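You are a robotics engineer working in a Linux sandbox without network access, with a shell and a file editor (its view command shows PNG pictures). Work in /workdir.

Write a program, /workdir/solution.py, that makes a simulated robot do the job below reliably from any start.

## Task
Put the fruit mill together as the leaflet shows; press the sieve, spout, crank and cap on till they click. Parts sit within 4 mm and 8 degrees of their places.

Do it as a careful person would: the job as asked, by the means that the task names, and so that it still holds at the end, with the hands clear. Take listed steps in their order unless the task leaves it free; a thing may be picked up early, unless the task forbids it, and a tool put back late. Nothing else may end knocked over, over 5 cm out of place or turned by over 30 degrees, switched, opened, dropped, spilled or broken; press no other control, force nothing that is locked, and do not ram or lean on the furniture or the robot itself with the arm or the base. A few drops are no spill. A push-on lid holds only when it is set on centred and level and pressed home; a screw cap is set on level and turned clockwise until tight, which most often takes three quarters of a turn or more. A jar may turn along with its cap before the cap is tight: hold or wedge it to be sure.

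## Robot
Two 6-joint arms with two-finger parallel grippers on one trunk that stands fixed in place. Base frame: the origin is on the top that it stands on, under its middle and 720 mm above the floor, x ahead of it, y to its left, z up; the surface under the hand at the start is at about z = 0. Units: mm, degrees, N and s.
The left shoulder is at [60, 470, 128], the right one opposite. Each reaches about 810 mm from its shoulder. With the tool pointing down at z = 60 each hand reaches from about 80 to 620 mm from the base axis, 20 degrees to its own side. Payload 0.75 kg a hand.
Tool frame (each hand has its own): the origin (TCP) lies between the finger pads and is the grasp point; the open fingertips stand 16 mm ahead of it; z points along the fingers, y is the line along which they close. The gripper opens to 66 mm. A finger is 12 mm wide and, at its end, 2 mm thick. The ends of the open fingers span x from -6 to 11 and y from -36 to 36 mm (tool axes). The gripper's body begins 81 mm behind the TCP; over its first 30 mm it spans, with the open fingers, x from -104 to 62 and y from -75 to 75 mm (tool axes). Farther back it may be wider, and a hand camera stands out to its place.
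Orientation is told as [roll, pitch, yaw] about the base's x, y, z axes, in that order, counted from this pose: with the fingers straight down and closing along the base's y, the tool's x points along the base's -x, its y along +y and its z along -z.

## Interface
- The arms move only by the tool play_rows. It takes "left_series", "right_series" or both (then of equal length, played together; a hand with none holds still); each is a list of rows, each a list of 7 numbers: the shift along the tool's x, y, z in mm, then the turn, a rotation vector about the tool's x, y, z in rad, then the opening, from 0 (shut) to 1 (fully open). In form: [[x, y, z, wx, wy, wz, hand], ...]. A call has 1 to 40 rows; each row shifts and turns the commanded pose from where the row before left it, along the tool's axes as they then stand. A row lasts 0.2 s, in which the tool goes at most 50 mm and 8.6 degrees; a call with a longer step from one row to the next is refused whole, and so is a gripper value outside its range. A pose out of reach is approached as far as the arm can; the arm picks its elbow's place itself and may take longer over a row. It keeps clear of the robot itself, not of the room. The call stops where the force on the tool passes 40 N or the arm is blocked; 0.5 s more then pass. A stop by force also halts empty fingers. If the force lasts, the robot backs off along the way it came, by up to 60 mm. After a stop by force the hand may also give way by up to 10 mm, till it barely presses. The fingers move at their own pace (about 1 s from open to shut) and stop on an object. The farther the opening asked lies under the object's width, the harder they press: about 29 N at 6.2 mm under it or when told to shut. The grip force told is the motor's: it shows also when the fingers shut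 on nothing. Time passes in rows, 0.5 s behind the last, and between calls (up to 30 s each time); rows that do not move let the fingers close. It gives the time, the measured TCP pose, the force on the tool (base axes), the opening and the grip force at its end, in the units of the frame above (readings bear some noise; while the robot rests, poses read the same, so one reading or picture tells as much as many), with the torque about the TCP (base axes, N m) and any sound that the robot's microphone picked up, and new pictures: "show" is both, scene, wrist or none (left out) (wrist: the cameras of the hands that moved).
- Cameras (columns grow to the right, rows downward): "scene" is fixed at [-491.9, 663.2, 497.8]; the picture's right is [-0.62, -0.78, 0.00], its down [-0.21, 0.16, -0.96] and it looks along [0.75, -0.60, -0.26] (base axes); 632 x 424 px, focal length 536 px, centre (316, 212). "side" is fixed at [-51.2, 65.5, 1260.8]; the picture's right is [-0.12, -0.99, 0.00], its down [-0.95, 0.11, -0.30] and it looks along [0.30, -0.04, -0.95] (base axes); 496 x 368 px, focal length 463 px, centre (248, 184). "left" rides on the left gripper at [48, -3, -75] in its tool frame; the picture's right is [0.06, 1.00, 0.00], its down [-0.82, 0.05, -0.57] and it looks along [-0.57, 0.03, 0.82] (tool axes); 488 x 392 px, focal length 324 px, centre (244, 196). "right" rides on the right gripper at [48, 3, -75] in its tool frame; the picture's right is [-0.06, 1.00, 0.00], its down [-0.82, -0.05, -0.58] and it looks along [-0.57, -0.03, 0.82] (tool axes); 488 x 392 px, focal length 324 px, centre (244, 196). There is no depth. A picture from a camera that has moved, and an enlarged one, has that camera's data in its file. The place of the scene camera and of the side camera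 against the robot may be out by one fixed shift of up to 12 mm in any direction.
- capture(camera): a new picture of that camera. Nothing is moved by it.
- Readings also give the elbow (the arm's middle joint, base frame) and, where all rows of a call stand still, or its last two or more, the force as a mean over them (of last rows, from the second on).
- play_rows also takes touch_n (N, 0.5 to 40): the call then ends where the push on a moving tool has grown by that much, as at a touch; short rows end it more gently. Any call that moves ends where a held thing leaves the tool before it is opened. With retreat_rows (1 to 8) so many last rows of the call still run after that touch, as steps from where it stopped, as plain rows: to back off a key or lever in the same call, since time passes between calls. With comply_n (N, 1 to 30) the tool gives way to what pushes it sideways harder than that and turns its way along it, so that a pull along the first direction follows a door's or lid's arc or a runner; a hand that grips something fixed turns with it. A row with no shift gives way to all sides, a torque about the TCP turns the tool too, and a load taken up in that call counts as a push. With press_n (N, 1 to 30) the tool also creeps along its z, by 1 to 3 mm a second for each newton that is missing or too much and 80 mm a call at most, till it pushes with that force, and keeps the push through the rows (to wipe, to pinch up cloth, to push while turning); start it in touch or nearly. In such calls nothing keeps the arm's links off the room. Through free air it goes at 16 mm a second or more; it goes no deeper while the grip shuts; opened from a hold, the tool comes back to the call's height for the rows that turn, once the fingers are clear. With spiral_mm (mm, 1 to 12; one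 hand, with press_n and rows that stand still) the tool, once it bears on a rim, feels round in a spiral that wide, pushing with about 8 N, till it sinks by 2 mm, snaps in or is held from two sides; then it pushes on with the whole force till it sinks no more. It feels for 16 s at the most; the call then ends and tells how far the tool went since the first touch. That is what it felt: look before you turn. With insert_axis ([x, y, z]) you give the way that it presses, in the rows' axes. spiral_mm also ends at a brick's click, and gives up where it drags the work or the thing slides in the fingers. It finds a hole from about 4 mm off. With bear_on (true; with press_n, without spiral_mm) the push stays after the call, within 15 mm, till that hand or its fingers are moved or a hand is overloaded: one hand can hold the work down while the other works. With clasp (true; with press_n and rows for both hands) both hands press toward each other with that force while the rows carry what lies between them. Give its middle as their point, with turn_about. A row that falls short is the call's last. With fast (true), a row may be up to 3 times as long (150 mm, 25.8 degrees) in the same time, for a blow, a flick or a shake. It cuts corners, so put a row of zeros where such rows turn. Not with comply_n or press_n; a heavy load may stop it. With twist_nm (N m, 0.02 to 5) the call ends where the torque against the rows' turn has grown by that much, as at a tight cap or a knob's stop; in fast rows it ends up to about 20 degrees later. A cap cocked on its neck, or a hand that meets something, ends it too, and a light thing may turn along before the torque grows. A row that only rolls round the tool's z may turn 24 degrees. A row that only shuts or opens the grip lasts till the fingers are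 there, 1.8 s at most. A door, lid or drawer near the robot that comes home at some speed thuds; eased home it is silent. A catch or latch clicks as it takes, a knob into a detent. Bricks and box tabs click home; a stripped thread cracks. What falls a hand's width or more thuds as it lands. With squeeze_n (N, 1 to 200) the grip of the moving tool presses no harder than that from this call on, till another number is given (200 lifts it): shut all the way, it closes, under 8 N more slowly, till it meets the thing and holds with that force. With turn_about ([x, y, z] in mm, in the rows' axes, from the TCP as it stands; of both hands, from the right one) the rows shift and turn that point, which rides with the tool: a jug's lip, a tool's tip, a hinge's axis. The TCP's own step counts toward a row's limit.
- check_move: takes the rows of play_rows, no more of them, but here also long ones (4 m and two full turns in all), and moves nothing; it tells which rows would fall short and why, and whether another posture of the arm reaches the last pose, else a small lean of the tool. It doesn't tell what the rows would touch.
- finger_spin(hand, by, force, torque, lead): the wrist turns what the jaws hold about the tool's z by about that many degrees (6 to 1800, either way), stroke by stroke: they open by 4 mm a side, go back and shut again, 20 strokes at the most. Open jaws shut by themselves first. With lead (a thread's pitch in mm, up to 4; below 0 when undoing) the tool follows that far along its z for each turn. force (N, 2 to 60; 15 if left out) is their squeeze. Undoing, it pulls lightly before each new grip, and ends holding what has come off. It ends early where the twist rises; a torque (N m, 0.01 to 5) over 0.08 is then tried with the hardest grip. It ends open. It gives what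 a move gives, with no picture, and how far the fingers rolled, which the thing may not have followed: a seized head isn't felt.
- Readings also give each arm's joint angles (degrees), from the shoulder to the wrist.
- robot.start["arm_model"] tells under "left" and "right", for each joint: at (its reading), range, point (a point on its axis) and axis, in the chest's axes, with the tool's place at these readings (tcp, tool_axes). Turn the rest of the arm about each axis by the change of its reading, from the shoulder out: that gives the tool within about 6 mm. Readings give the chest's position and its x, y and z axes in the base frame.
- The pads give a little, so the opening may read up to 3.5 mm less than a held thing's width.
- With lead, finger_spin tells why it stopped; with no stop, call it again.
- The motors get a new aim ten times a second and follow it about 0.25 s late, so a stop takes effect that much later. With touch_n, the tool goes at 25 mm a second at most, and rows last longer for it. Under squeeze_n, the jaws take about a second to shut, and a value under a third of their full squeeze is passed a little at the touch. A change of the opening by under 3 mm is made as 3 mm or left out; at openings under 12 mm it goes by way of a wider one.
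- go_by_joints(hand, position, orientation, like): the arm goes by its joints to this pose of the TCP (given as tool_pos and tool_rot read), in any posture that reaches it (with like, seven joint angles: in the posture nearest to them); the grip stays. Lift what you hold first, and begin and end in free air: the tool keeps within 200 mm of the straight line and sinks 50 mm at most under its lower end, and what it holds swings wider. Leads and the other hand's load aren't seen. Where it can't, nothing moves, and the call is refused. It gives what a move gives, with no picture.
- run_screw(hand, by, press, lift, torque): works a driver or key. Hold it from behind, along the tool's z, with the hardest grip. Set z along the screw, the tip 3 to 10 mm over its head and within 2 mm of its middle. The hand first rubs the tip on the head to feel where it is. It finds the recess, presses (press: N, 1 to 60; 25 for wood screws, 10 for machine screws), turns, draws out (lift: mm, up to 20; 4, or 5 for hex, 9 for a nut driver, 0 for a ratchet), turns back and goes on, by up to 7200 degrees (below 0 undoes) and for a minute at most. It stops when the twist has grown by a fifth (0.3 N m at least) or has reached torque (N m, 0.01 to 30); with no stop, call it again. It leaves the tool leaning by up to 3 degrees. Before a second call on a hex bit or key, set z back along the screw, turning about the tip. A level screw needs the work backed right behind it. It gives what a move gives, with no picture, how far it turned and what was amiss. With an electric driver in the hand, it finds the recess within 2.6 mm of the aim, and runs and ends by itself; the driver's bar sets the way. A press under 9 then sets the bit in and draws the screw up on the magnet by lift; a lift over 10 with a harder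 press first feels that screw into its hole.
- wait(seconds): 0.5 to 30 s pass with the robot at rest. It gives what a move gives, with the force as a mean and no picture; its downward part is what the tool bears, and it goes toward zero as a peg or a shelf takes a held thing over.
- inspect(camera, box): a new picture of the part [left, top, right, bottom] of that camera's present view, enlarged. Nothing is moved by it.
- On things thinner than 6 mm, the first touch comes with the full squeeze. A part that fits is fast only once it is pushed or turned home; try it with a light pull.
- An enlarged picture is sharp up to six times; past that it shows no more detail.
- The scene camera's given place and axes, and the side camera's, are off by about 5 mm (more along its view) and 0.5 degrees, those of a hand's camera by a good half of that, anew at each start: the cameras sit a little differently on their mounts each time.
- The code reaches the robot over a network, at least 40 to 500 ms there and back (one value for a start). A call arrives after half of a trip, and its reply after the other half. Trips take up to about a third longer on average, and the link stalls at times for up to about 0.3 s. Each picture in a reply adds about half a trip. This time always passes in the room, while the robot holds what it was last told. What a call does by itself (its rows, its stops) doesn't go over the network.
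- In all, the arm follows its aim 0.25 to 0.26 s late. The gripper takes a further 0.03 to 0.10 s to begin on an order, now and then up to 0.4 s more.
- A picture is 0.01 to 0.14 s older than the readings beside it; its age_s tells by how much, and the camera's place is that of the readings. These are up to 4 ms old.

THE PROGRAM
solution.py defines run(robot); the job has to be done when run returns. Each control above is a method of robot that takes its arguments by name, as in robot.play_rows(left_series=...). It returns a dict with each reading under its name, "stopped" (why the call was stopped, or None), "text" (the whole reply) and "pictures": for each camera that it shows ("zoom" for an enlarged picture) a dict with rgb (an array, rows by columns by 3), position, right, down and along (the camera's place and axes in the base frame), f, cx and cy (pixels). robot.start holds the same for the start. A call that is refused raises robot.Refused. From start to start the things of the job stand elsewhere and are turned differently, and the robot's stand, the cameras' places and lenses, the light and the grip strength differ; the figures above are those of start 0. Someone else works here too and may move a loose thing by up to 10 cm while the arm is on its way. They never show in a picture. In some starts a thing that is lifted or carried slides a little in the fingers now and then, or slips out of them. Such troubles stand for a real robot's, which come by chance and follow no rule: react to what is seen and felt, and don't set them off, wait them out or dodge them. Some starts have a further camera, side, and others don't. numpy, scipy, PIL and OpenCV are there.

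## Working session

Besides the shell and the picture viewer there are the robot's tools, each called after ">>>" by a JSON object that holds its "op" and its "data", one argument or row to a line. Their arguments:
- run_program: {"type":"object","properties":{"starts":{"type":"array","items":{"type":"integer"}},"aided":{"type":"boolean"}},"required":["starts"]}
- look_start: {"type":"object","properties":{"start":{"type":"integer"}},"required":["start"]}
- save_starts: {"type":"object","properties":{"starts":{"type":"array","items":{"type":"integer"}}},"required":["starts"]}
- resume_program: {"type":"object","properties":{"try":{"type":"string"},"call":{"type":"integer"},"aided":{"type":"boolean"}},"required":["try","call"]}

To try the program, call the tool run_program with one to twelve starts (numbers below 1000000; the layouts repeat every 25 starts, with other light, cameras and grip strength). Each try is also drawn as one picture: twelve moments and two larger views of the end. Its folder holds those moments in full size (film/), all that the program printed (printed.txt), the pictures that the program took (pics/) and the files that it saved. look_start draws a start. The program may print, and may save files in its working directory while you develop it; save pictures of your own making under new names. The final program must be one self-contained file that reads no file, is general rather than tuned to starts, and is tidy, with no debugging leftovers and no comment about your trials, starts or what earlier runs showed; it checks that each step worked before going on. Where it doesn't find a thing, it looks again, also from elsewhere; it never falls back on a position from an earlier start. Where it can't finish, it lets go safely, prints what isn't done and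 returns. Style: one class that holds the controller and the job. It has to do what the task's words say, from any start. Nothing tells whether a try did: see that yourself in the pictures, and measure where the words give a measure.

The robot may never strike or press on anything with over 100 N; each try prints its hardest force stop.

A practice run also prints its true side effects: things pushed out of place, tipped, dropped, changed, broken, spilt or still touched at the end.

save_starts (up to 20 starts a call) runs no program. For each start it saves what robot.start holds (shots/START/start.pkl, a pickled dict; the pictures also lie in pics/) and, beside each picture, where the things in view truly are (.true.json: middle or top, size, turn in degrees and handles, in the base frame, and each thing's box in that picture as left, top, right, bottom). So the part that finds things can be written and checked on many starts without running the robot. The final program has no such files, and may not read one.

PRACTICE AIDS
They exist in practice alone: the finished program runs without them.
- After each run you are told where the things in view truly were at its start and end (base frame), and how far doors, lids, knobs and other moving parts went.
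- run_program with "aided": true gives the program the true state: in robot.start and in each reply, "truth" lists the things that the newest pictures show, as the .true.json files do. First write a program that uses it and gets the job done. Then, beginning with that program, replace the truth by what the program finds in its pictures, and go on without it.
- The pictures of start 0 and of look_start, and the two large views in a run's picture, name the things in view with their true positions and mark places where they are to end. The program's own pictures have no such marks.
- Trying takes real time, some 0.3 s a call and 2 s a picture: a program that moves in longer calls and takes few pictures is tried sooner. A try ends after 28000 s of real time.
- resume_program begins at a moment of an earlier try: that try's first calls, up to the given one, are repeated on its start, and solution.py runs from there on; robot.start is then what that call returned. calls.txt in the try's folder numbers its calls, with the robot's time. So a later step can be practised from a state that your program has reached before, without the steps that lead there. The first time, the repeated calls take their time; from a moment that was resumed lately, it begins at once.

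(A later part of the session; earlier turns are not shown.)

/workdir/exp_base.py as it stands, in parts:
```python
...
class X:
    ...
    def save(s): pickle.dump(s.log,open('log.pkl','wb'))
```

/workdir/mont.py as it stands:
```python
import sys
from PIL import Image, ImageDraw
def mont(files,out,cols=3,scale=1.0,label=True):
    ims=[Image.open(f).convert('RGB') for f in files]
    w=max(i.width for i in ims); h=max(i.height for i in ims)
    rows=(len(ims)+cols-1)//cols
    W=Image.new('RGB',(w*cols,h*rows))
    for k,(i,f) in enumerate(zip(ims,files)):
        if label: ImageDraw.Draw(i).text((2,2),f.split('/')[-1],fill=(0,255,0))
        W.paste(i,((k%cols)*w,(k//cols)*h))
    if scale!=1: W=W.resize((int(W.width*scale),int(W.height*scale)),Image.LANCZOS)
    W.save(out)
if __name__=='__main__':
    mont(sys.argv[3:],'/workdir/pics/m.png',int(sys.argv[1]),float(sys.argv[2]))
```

```bash
cd /workdir; cut -c1-200 runs/006_start2/printed.txt | sed -n 17,50p; python3 mont.py 5 0.8 $(ls runs/006_start2/pics/*_right.png | sed -n 2,21p)
```

```text
view -45 0 250 t 43.8 cmd [ 285.18 -133.18  230.  ] err [  5.82  -1.02 -10.8 ] rot [-0.71  1.13  0.  ] F [6.2, 9.3, 4.2] 
view 0 0 260 t 46.4 cmd [ 251.8 -200.   238.2] err [ 5.5 -0.7 -6.2] rot [-0.2  1.3  0. ] F [4.7, 7.7, 3.7] 
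view 30 0 260 t 48.7 cmd [ 152.22 -236.1   162.2 ] err [ 5.18 -1.5  -2.9 ] rot [ 0.07  1.08 -0.4 ] F [3.3, 5.5, 2.4] 
view 90 20 260 t 51.7 cmd [ 239.   -327.42  119.6 ] err [ 3.8  -1.28  0.4 ] rot [ 1.1  -0.19  0.03] F [-0.2, 1.6, 2.4] 
view 30 0 260 t 54.8 cmd [ 173.22 -446.1   164.2 ] err [ 1.38 -1.3  -5.8 ] rot [1.04 1.19 0.49] F [-0.6, 1.1, -5.8] 
view 90 20 260 t 57.8 cmd [ 260.   -537.42  121.6 ] err [ 0.5   1.22 -7.6 ] rot [1.1  0.75 0.08] F [-3.1, 3.7, -3.4] 
view 30 0 260 t 60.8 cmd [  94.22 -408.1   187.2 ] err [ 3.08 -2.9  -3.2 ] rot [1.31 0.53 0.3 ] F [-0.8, -4.0, -5.9] 
view 90 20 260 t 63.9 cmd [ 181.   -499.42  144.6 ] err [ 0.1  -0.28 -6.6 ] rot [1.5  1.31 0.3 ] F [-3.7, 3.1, -2.3] 
view 90 0 260 t 67.2 cmd [ 352.  -300.2  238.2] err [ 2.4 -6.1 -5.5] rot [1.1  0.8  0.21] F [-6.1, -4.4, -4.9] 
view 90 20 200 t 70.4 cmd [145.   -96.46 101.06] err [ 3.5  -2.14  6.94] rot [1.   0.19 0.37] F [1.2, 1.8, 5.0] 
view 45 10 200 t 71.7 cmd [ 88.11 -60.89 116.19] err [ 50.09 -36.31 -10.69] rot [ 8.56 -2.9  37.72] F [-0.9, -6.4, -1.7] 
view 0 0 200 t 72.7 cmd [ 79.  -4. 129.] err [ 59.3 -92.9 -23.3] rot [ 14.51 -14.57  81.9 ] F [-1.5, -7.1, -1.6] 
view 90 20 200 t 76.8 cmd [214.   -31.46 101.06] err [-32.3   67.86  18.84] rot [ 14.03 -14.38  81.69] F [-4.6, -9.8, -3.2] 
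view 45 10 200 t 79.4 cmd [157.11   4.11 116.19] err [-15.01 -20.01  -7.99] rot [ 13.72 -13.45  82.14] F [3.0, 9.4, -0.1] 
view 0 0 200 t 80.6 cmd [148.  61. 129.] err [-14.2 -77.7 -19. ] rot [ 18.82 -24.28 120.47] F [2.2, 8.6, -0.2] 
view 90 20 200 t 84.2 cmd [ 233.   -131.46  101.06] err [-11.6  249.76  39.84] rot [ 16.17 -20.96 100.75] F [3.0, 5.3, -0.9] 
view 45 10 200 t 86.8 cmd [176.11 -95.89 116.19] err [ 26.29 146.89   6.91] rot [ 16.13 -20.02 101.  ] F [3.5, 7.5, -1.5] 
view 0 0 200 t 89.1 cmd [167. -39. 129.] err [-8.5 72.7 -0.1] rot [ 16.62 -23.02 108.5 ] F [2.5, 10.0, -1.2] 
view 90 20 200 t 91.7 cmd [ 359.   -111.46  102.06] err [-203.1   264.06   75.14] rot [ 12.34 -17.65  74.06] F [-2.1, -7.7, -1.2] 
view 45 10 200 t 93.1 cmd [302.11 -75.89 117.19] err [-153.51  219.99   47.71] rot [ 15.71 -19.32 110.2 ] F [3.2, 10.3, -0.1] 
view 0 0 200 t 94.1 cmd [293. -19. 130.] err [-144.7  162.    31.7] rot [ 21.98 -30.36 154.35] F [-1.2, -6.5, -5.1] 
view 90 20 200 t 96.0 cmd [294.   -48.46 101.06] err [-147.5   200.86   76.04] rot [ 15.04 -22.45  87.83] F [-0.8, 1.8, 2.0] 
view 45 10 200 t 97.4 cmd [237.11 -12.89 116.19] err [-97.81 146.09  39.11] rot [ 16.4  -22.3  121.15] F [-1.3, -6.7, -4.8] 
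view 0 0 200 t 98.5 cmd [228.  44. 129.] err [-88.6  89.4  27.9] rot [ 22.55 -34.35 165.3 ] F [-1.8, -7.8, -5.5] 
view 90 20 200 t 99.5 cmd [371.   -23.46 101.06] err [-231.6   157.06   56.34] rot [ 12.82 -19.49  75.21] F [-1.9, -7.2, -4.1] 
view 45 10 200 t 100.5 cmd [314.11  12.11 116.19] err [-174.81  121.59   41.51] rot [ 16.56 -22.61 121.23] F [-0.9, -5.9, -4.4] 
view 0 0 200 t 101.6 cmd [305.  69. 129.] err [-165.8   64.8   29.1] rot [ 22.56 -34.63 165.31] F [-0.6, -5.4, -3.4] 
view 90 20 200 t 103.2 cmd [298.     8.54 101.06] err [-157.6   142.66   73.14] rot [ 16.4  -25.72  97.63] F [-2.3, -5.6, 0.5] 
view 45 10 200 t 104.7 cmd [241.11  44.11 116.19] err [-105.81   86.09   28.91] rot [ 16.94 -24.95 128.6 ] F [4.6, 16.6, 3.3] 
view 0 0 200 t 105.7 cmd [232. 101. 129.] err [-97.2  29.3  17.1] rot [ 22.51 -37.1  172.72] F [4.7, 16.3, 3.1] 
view 0 0 300 t 107.1 cmd [ 229. -300.  271.] err [-88.2 457.  -85.1] rot [ 22.37 -38.16 172.86] F [0.3, -2.3, -1.3] 
 t 109.0 cmd [300. 300. 330.] err [-0.6  2.   1.7] rot [ 0.2 -0.3 -0. ] F [-4.8, 3.8, -7.2] 
view -90 20 220 t 111.1 cmd [145.   104.78 112.57] err [ 97.3  119.62 127.63] rot [11.01  8.75 54.53] F [-3.3, 5.1, -4.8] stopped in row 8 (right hand): the force on the tool passed its limit at 40 N 
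view -45 10 220 t 112.7 cmd [ 78.16  62.84 130.36] err [165.94 127.06 115.34] rot [ 4.84  6.55 29.94] F [-3.0, 7.1, -4.4] 
```

View /workdir/pics/m.png

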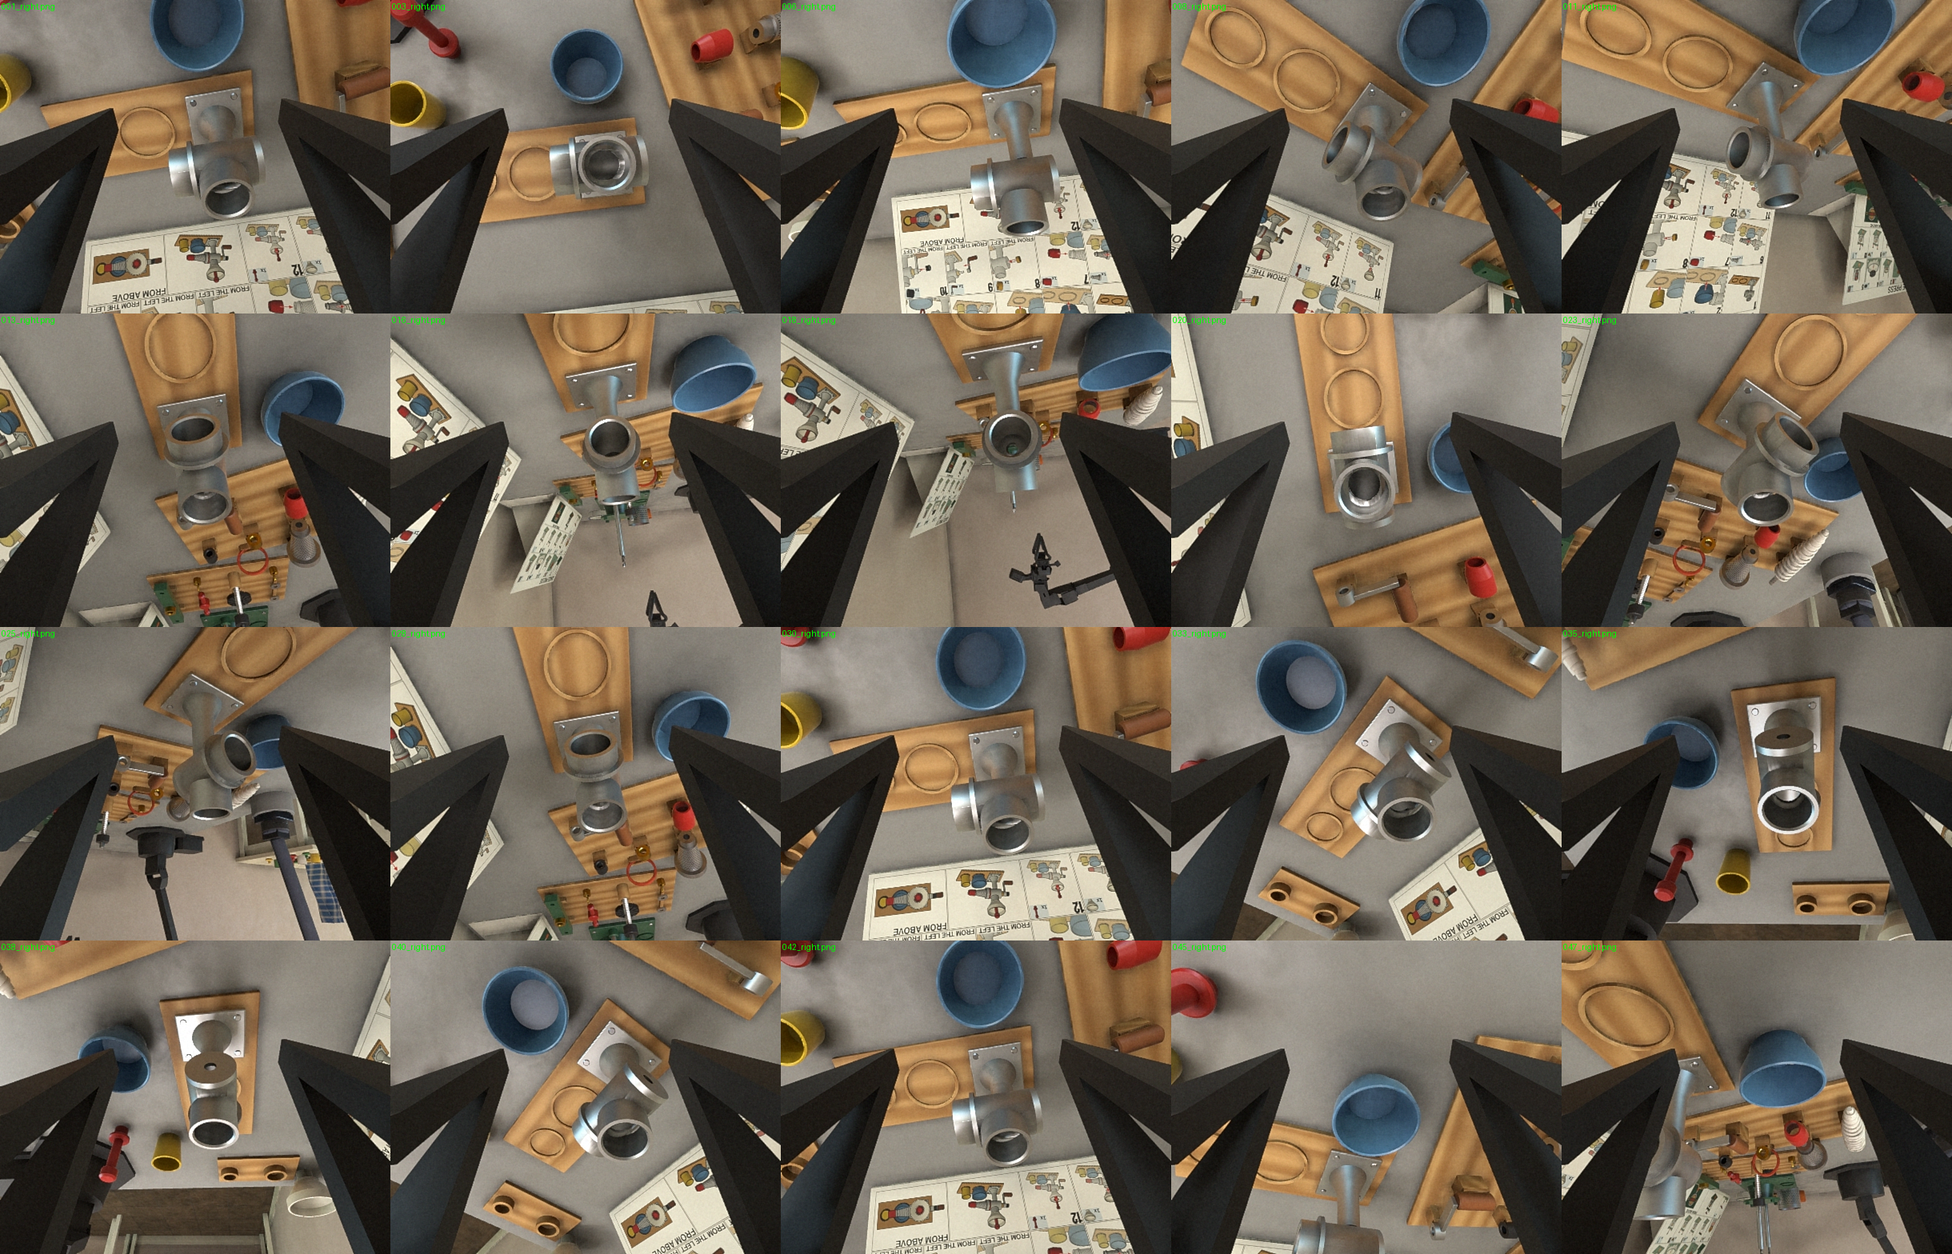

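```bash
cd /workdir; python3 -c "
import pickle
L=pickle.load(open('runs/006_start2/log.pkl','rb'))
std=set(l.split(':')[0] for l in L[0]['r']['text'].split('\n'))
print(L[0]['r'].keys())
for i,l in enumerate(L):
    ex=[t for t in l['r']['text'].split('\n') if t.split(':')[0] not in std]
    if ex and i<32: print(i,ex)
for i in (0,5,6,7,8,9,10,14,15,25): print(L[i]['tag'],L[i]['r']['right_joint angles'])
"; python3 mont.py 4 1 runs/006_start2/pics/00{2,7}_zoom.png runs/006_start2/pics/01{4,7,9}_zoom.png runs/006_start2/pics/02{1,4}_zoom.png runs/006_start2/pics/039_zoom.png; ls runs/006_start2/pics | grep zoom.png | head -30 | tr '\n' ' '
```

```text
dict_keys(['stopped', 'text', 'time', 'left_tool_pos', 'left_tool_rot', 'left_ft_force', 'left_mean force', 'left_torque', 'left_finger_gap', 'left_gripper_force', 'left_joint angles', 'left_elbow', 'right_tool_pos', 'right_tool_rot', 'right_ft_force', 'right_mean force', 'right_torque', 'right_finger_gap', 'right_gripper_force', 'right_joint angles', 'right_elbow', "right joints allow a turn about the tool's z of", 'chest position', 'chest axes', 'truth', 'pictures'])
2 ["right hand out of reach, approached as far as the arm can: row 9 (row 9: the arm would meet the robot's body; short by 4.0 mm and 1.0 degrees)"]
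15 ['right hand out of reach, approached as far as the arm can: row 3 (row 3: joint 5 at its end (1 is at the shoulder); short by 3.0 mm and 1.0 degrees)']
26 ["right hand out of reach, approached as far as the arm can: row 2 (row 2: the arm would meet the robot's body; short by 9.0 mm and 6.0 degrees)"]
27 ["right hand out of reach, approached as far as the arm can: row 1 (row 1: the arm would meet the robot's body; short by 9.0 mm and 7.0 degrees)"]
30 ["right hand out of reach, approached as far as the arm can: row 2 (row 2: the arm would meet the robot's body; short by 8.0 mm and 7.0 degrees)"]
31 ['right hand out of reach, approached as far as the arm can: row 12 (row 12: the arm is stretched; short by 15.0 mm and 6.0 degrees)']
view 0 0 230 [52.1, -3.9, 0.0, 95.9, -0.3, 87.6, 52.1]
view 90 0 230 [31.7, -1.7, 0.0, 95.3, 0.8, 87.0, -57.8]
view 90 30 260 [2.6, -7.7, 0.0, 116.5, 31.3, 74.2, -96.6]
view 90 45 250 [-5.7, -2.5, 0.0, 125.0, 47.9, 71.9, -117.4]
view 90 -30 230 [49.7, 21.2, 0.0, 64.2, -20.4, 117.5, -46.4]
view 135 0 230 [30.8, 12.3, 0.0, 78.7, 0.3, 90.9, -104.2]
view 135 25 260 [12.9, 24.1, 0.0, 69.6, 21.6, 100.8, -120.7]
view -90 0 230 [50.0, 20.6, 0.0, 64.7, 0.5, 95.3, 139.5]
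view -90 15 260 [56.2, 48.4, 0.0, 19.0, -8.7, 125.2, 141.8]
view 90 20 200 [73.3, -2.6, 0.0, 119.6, 9.0, 43.4, -22.5]
002_zoom.png 004_zoom.png 007_zoom.png 010_zoom.png 012_zoom.png 014_zoom.png 017_zoom.png 019_zoom.png 022_zoom.png 024_zoom.png 026_zoom.png 029_zoom.png 032_zoom.png 034_zoom.png 037_zoom.png 039_zoom.png 041_zoom.png 044_zoom.png 046_zoom.png 049_zoom.png 051_zoom.png 054_zoom.png 056_zoom.png 059_zoom.png 063_zoom.png 065_zoom.png 067_zoom.png 070_zoom.png 072_zoom.png 074_zoom.png Traceback (most recent call last):
  File "/workdir/mont.py", line 14, in <module>
    mont(sys.argv[3:],'/workdir/pics/m.png',int(sys.argv[1]),float(sys.argv[2]))
    ~~~~^^^^^^^^^^^^^^^^^^^^^^^^^^^^^^^^^^^^^^^^^^^^^^^^^^^^^^^^^^^^^^^^^^^^^^^^
  File "/workdir/mont.py", line 4, in mont
    ims=[Image.open(f).convert('RGB') for f in files]
         ~~~~~~~~~~^^^
    fp = builtins.open(filename, "rb")
FileNotFoundError: [Errno 2] No such file or directory: 'runs/006_start2/pics/021_zoom.png'
```

```bash
cd /workdir; python3 - <<'E'
from PIL import Image
fs=['runs/006_start2/pics/007_zoom.png','runs/006_start2/pics/019_zoom.png','runs/006_start2/pics/022_zoom.png','runs/006_start2/pics/039_zoom.png']
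W=Image.new('RGB',(976*2,784*2))
for k,f in enumerate(fs):
    W.paste(Image.open(f).resize((976,784),Image.LANCZOS),((k%2)*976,(k//2)*784))
W.save('pics/m.png')
E
cat runs/006_start2/pics/007_zoom.json; cat runs/004_start16/pics/007_zoom.json
```

```text
{"position": [132.4, -194.5, 231.2], "right": [0.0559, 0.9984, 0.0052], "down": [0.515, -0.0333, 0.8566], "along": [0.8554, -0.0451, -0.5161], "f": 647.8, "cx": 244.0, "cy": 196.0, "age_s": 0.036}{"position": [-15.9, -83.0, 1146.4], "right": [-0.4201, -0.9075, 0.0], "down": [-0.8932, 0.4135, -0.1766], "along": [0.1602, -0.0742, -0.9843], "f": 2341.3, "cx": 335.8, "cy": 554.8, "age_s": 0.041}
```

View /workdir/pics/m.png

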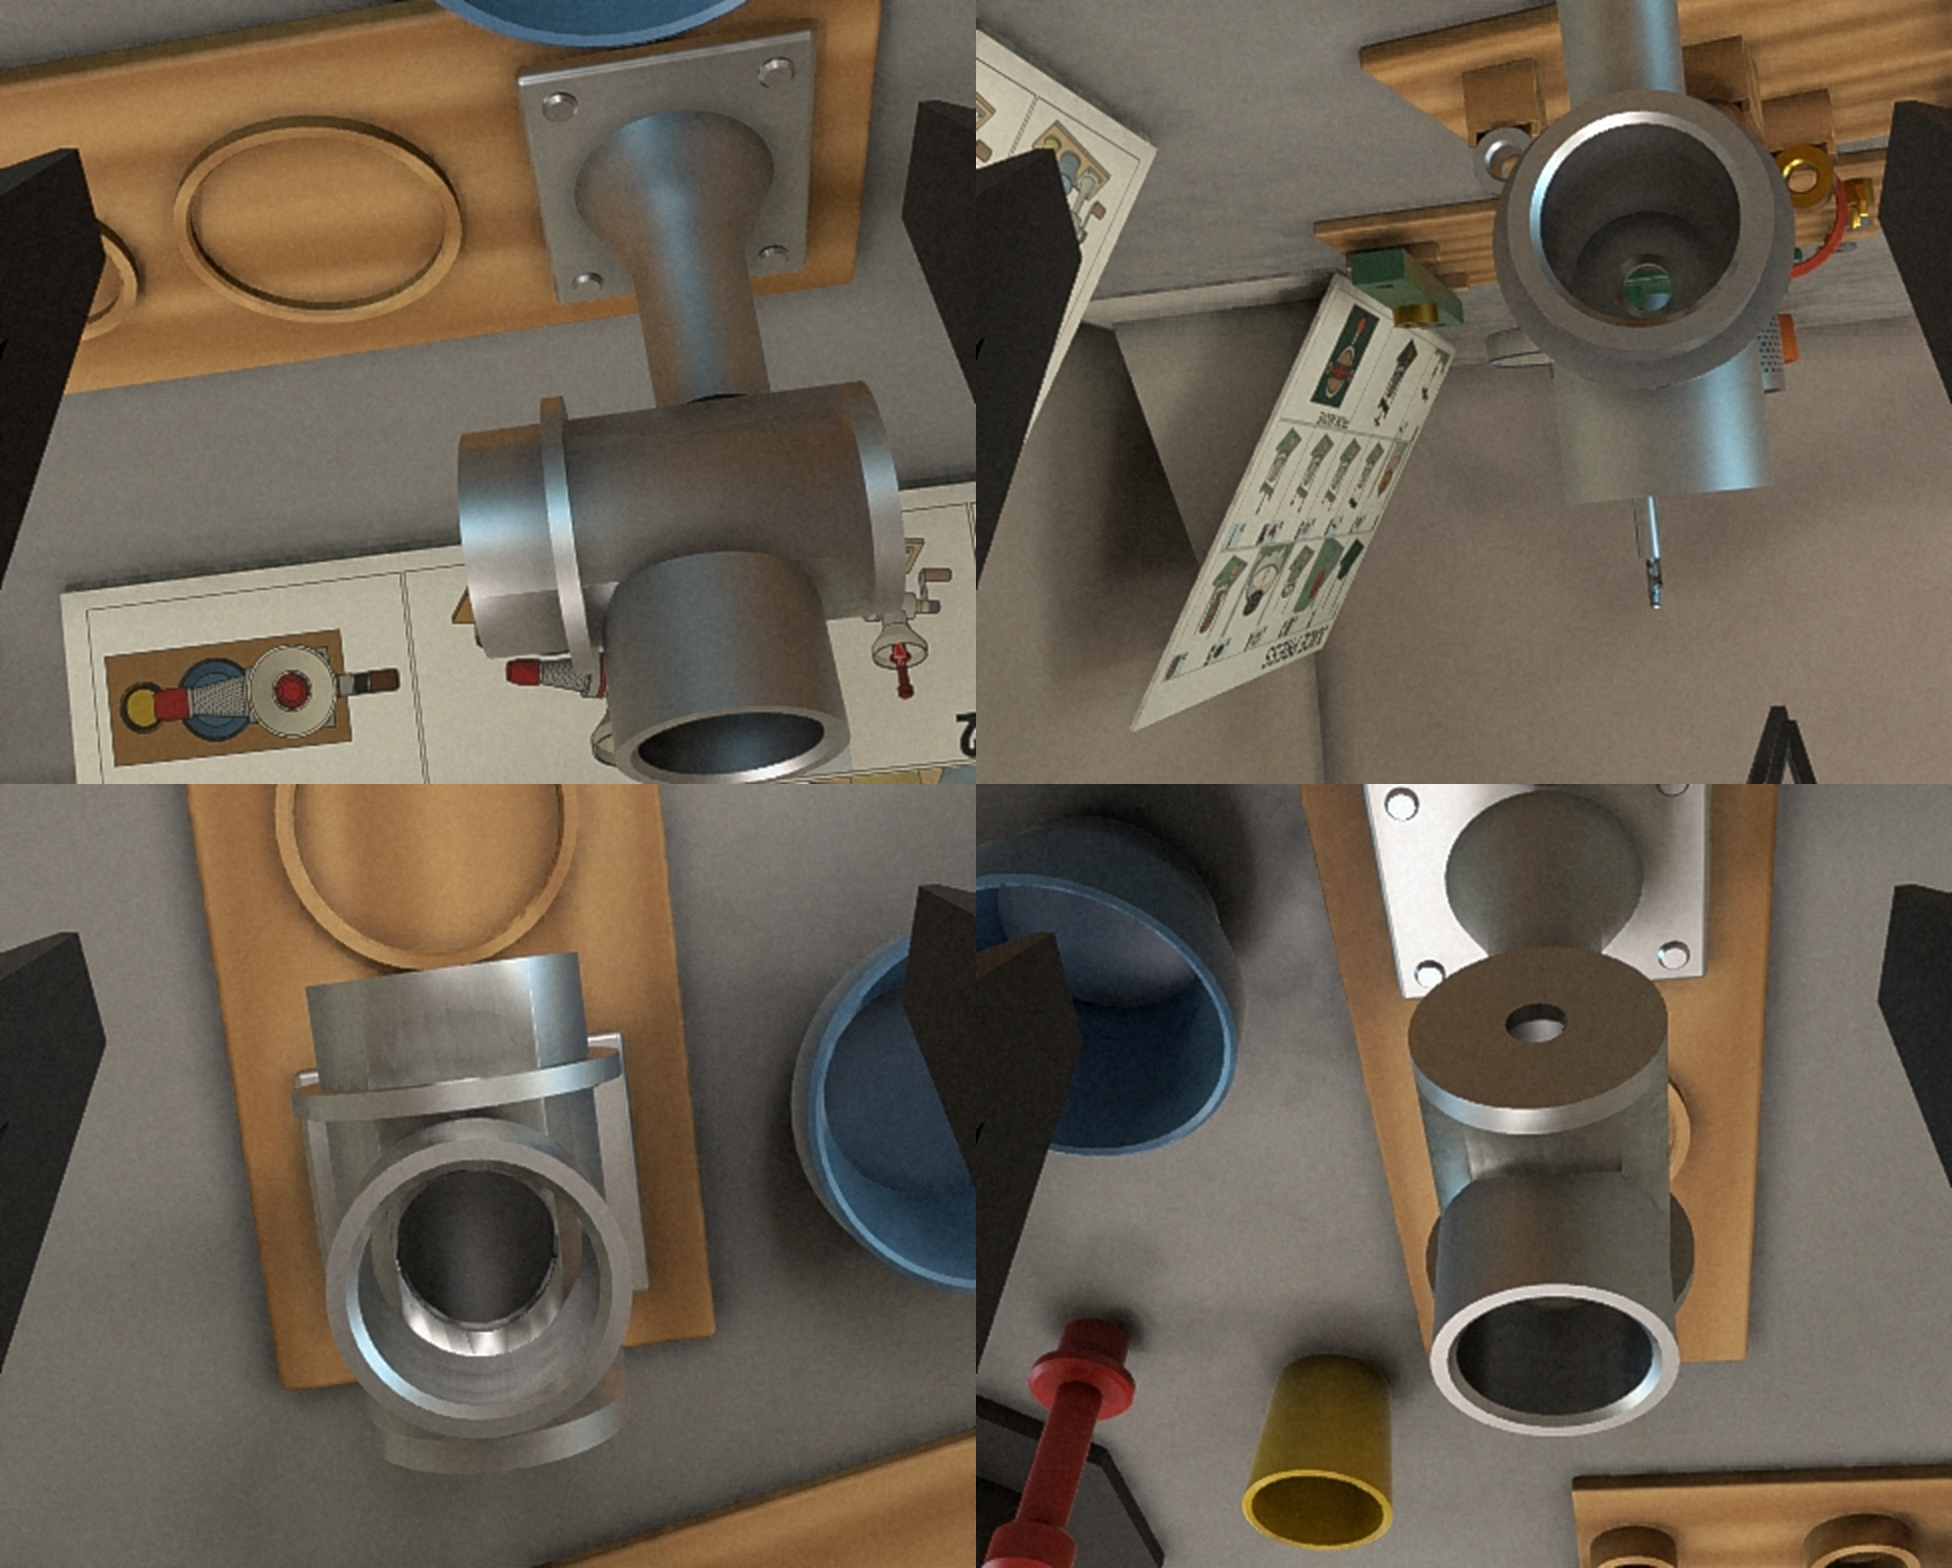

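```bash
cd /workdir; cat > tri.py <<'E'
import json,numpy as np
np.set_printoptions(precision=1,suppress=True)
def cam(f):
    j=json.load(open(f)); return j
def ray(c,u,v):
    d=np.array(c['along'])+np.array(c['right'])*(u-c['cx'])/c['f']+np.array(c['down'])*(v-c['cy'])/c['f']
    return np.array(c['position']),d/np.linalg.norm(d)
def onz(c,u,v,z):
    o,d=ray(c,u,v); return o+d*(z-o[2])/d[2]
def tri(*a):
    A=np.zeros((3,3));b=np.zeros(3)
    for c,u,v in a:
        o,d=ray(c,u,v); M=np.eye(3)-np.outer(d,d); A+=M;b+=M@o
    return np.linalg.solve(A,b)
def sc(c,P): return (np.array(P)-c['position'])@np.array(c['along'])/c['f']
if __name__=='__main__':
    S=cam('runs/004_start16/pics/007_zoom.json'); C=cam('runs/004_start16/pics/001_zoom.json')
    I=tri((S,200,107),(C,423,85)); print('inlet',I,43*sc(S,I),54*sc(C,I))
    s1=tri((S,184,285),(C,314,336)); s2=tri((S,269,247),(C,306,414)); print(s1,s2)
    for n,u,v,z in [('b1',76,160,8),('b2',163,350,8),('p1',115,173,12),('p2',176,306,12),('p3',291,256,12),('s1',184,285,13),('s2',269,247,13),('ring',359,146,11),('ringR',427,146,11),('ring2L',438,92,11)]:
        print(n,onz(S,u,v,z))
    M=tri((S,292,104),(C,406,263)); print(M,68*sc(C,M),52*sc(C,M))
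    S=cam('shots/2/pics/000_side.json')
    for u,v in [(309,144),(397,145),(398,180),(308,180),(360,163),(380,163)]: print(onz(S,u,v,8))
    print(onz(S,339,140,165))
E
python3 tri.py
```

```text
inlet [ 360.9 -188.3  148.5] 19.291609000275407 19.129917923791165
[ 328.7 -156.6   11.7] [ 328.6 -204.    10. ]
b1 [ 410.4 -134.6    8. ]
b2 [ 300.6 -134.     8. ]
p1 [ 394.3 -149.5   12. ]
p2 [ 317.5 -149.    12. ]
p3 [ 317.  -212.3   12. ]
s1 [ 325.5 -157.1   13. ]
s2 [ 325.6 -204.1   13. ]
ring [ 355.6 -268.    11. ]
ringR [ 341.1 -299.4   11. ]
ring2L [ 364.9 -316.9   11. ]
[ 359.8 -232.9  103.1] 23.686921886789918 18.11352850166288
[ 409.9 -136.7    8. ]
[ 407.1 -388.4    8. ]
[ 300.3 -379.9    8. ]
[ 300.  -129.2    8. ]
[ 351.3 -278.1    8. ]
[ 351.4 -334.5    8. ]
[ 348.9 -190.   165. ]
```

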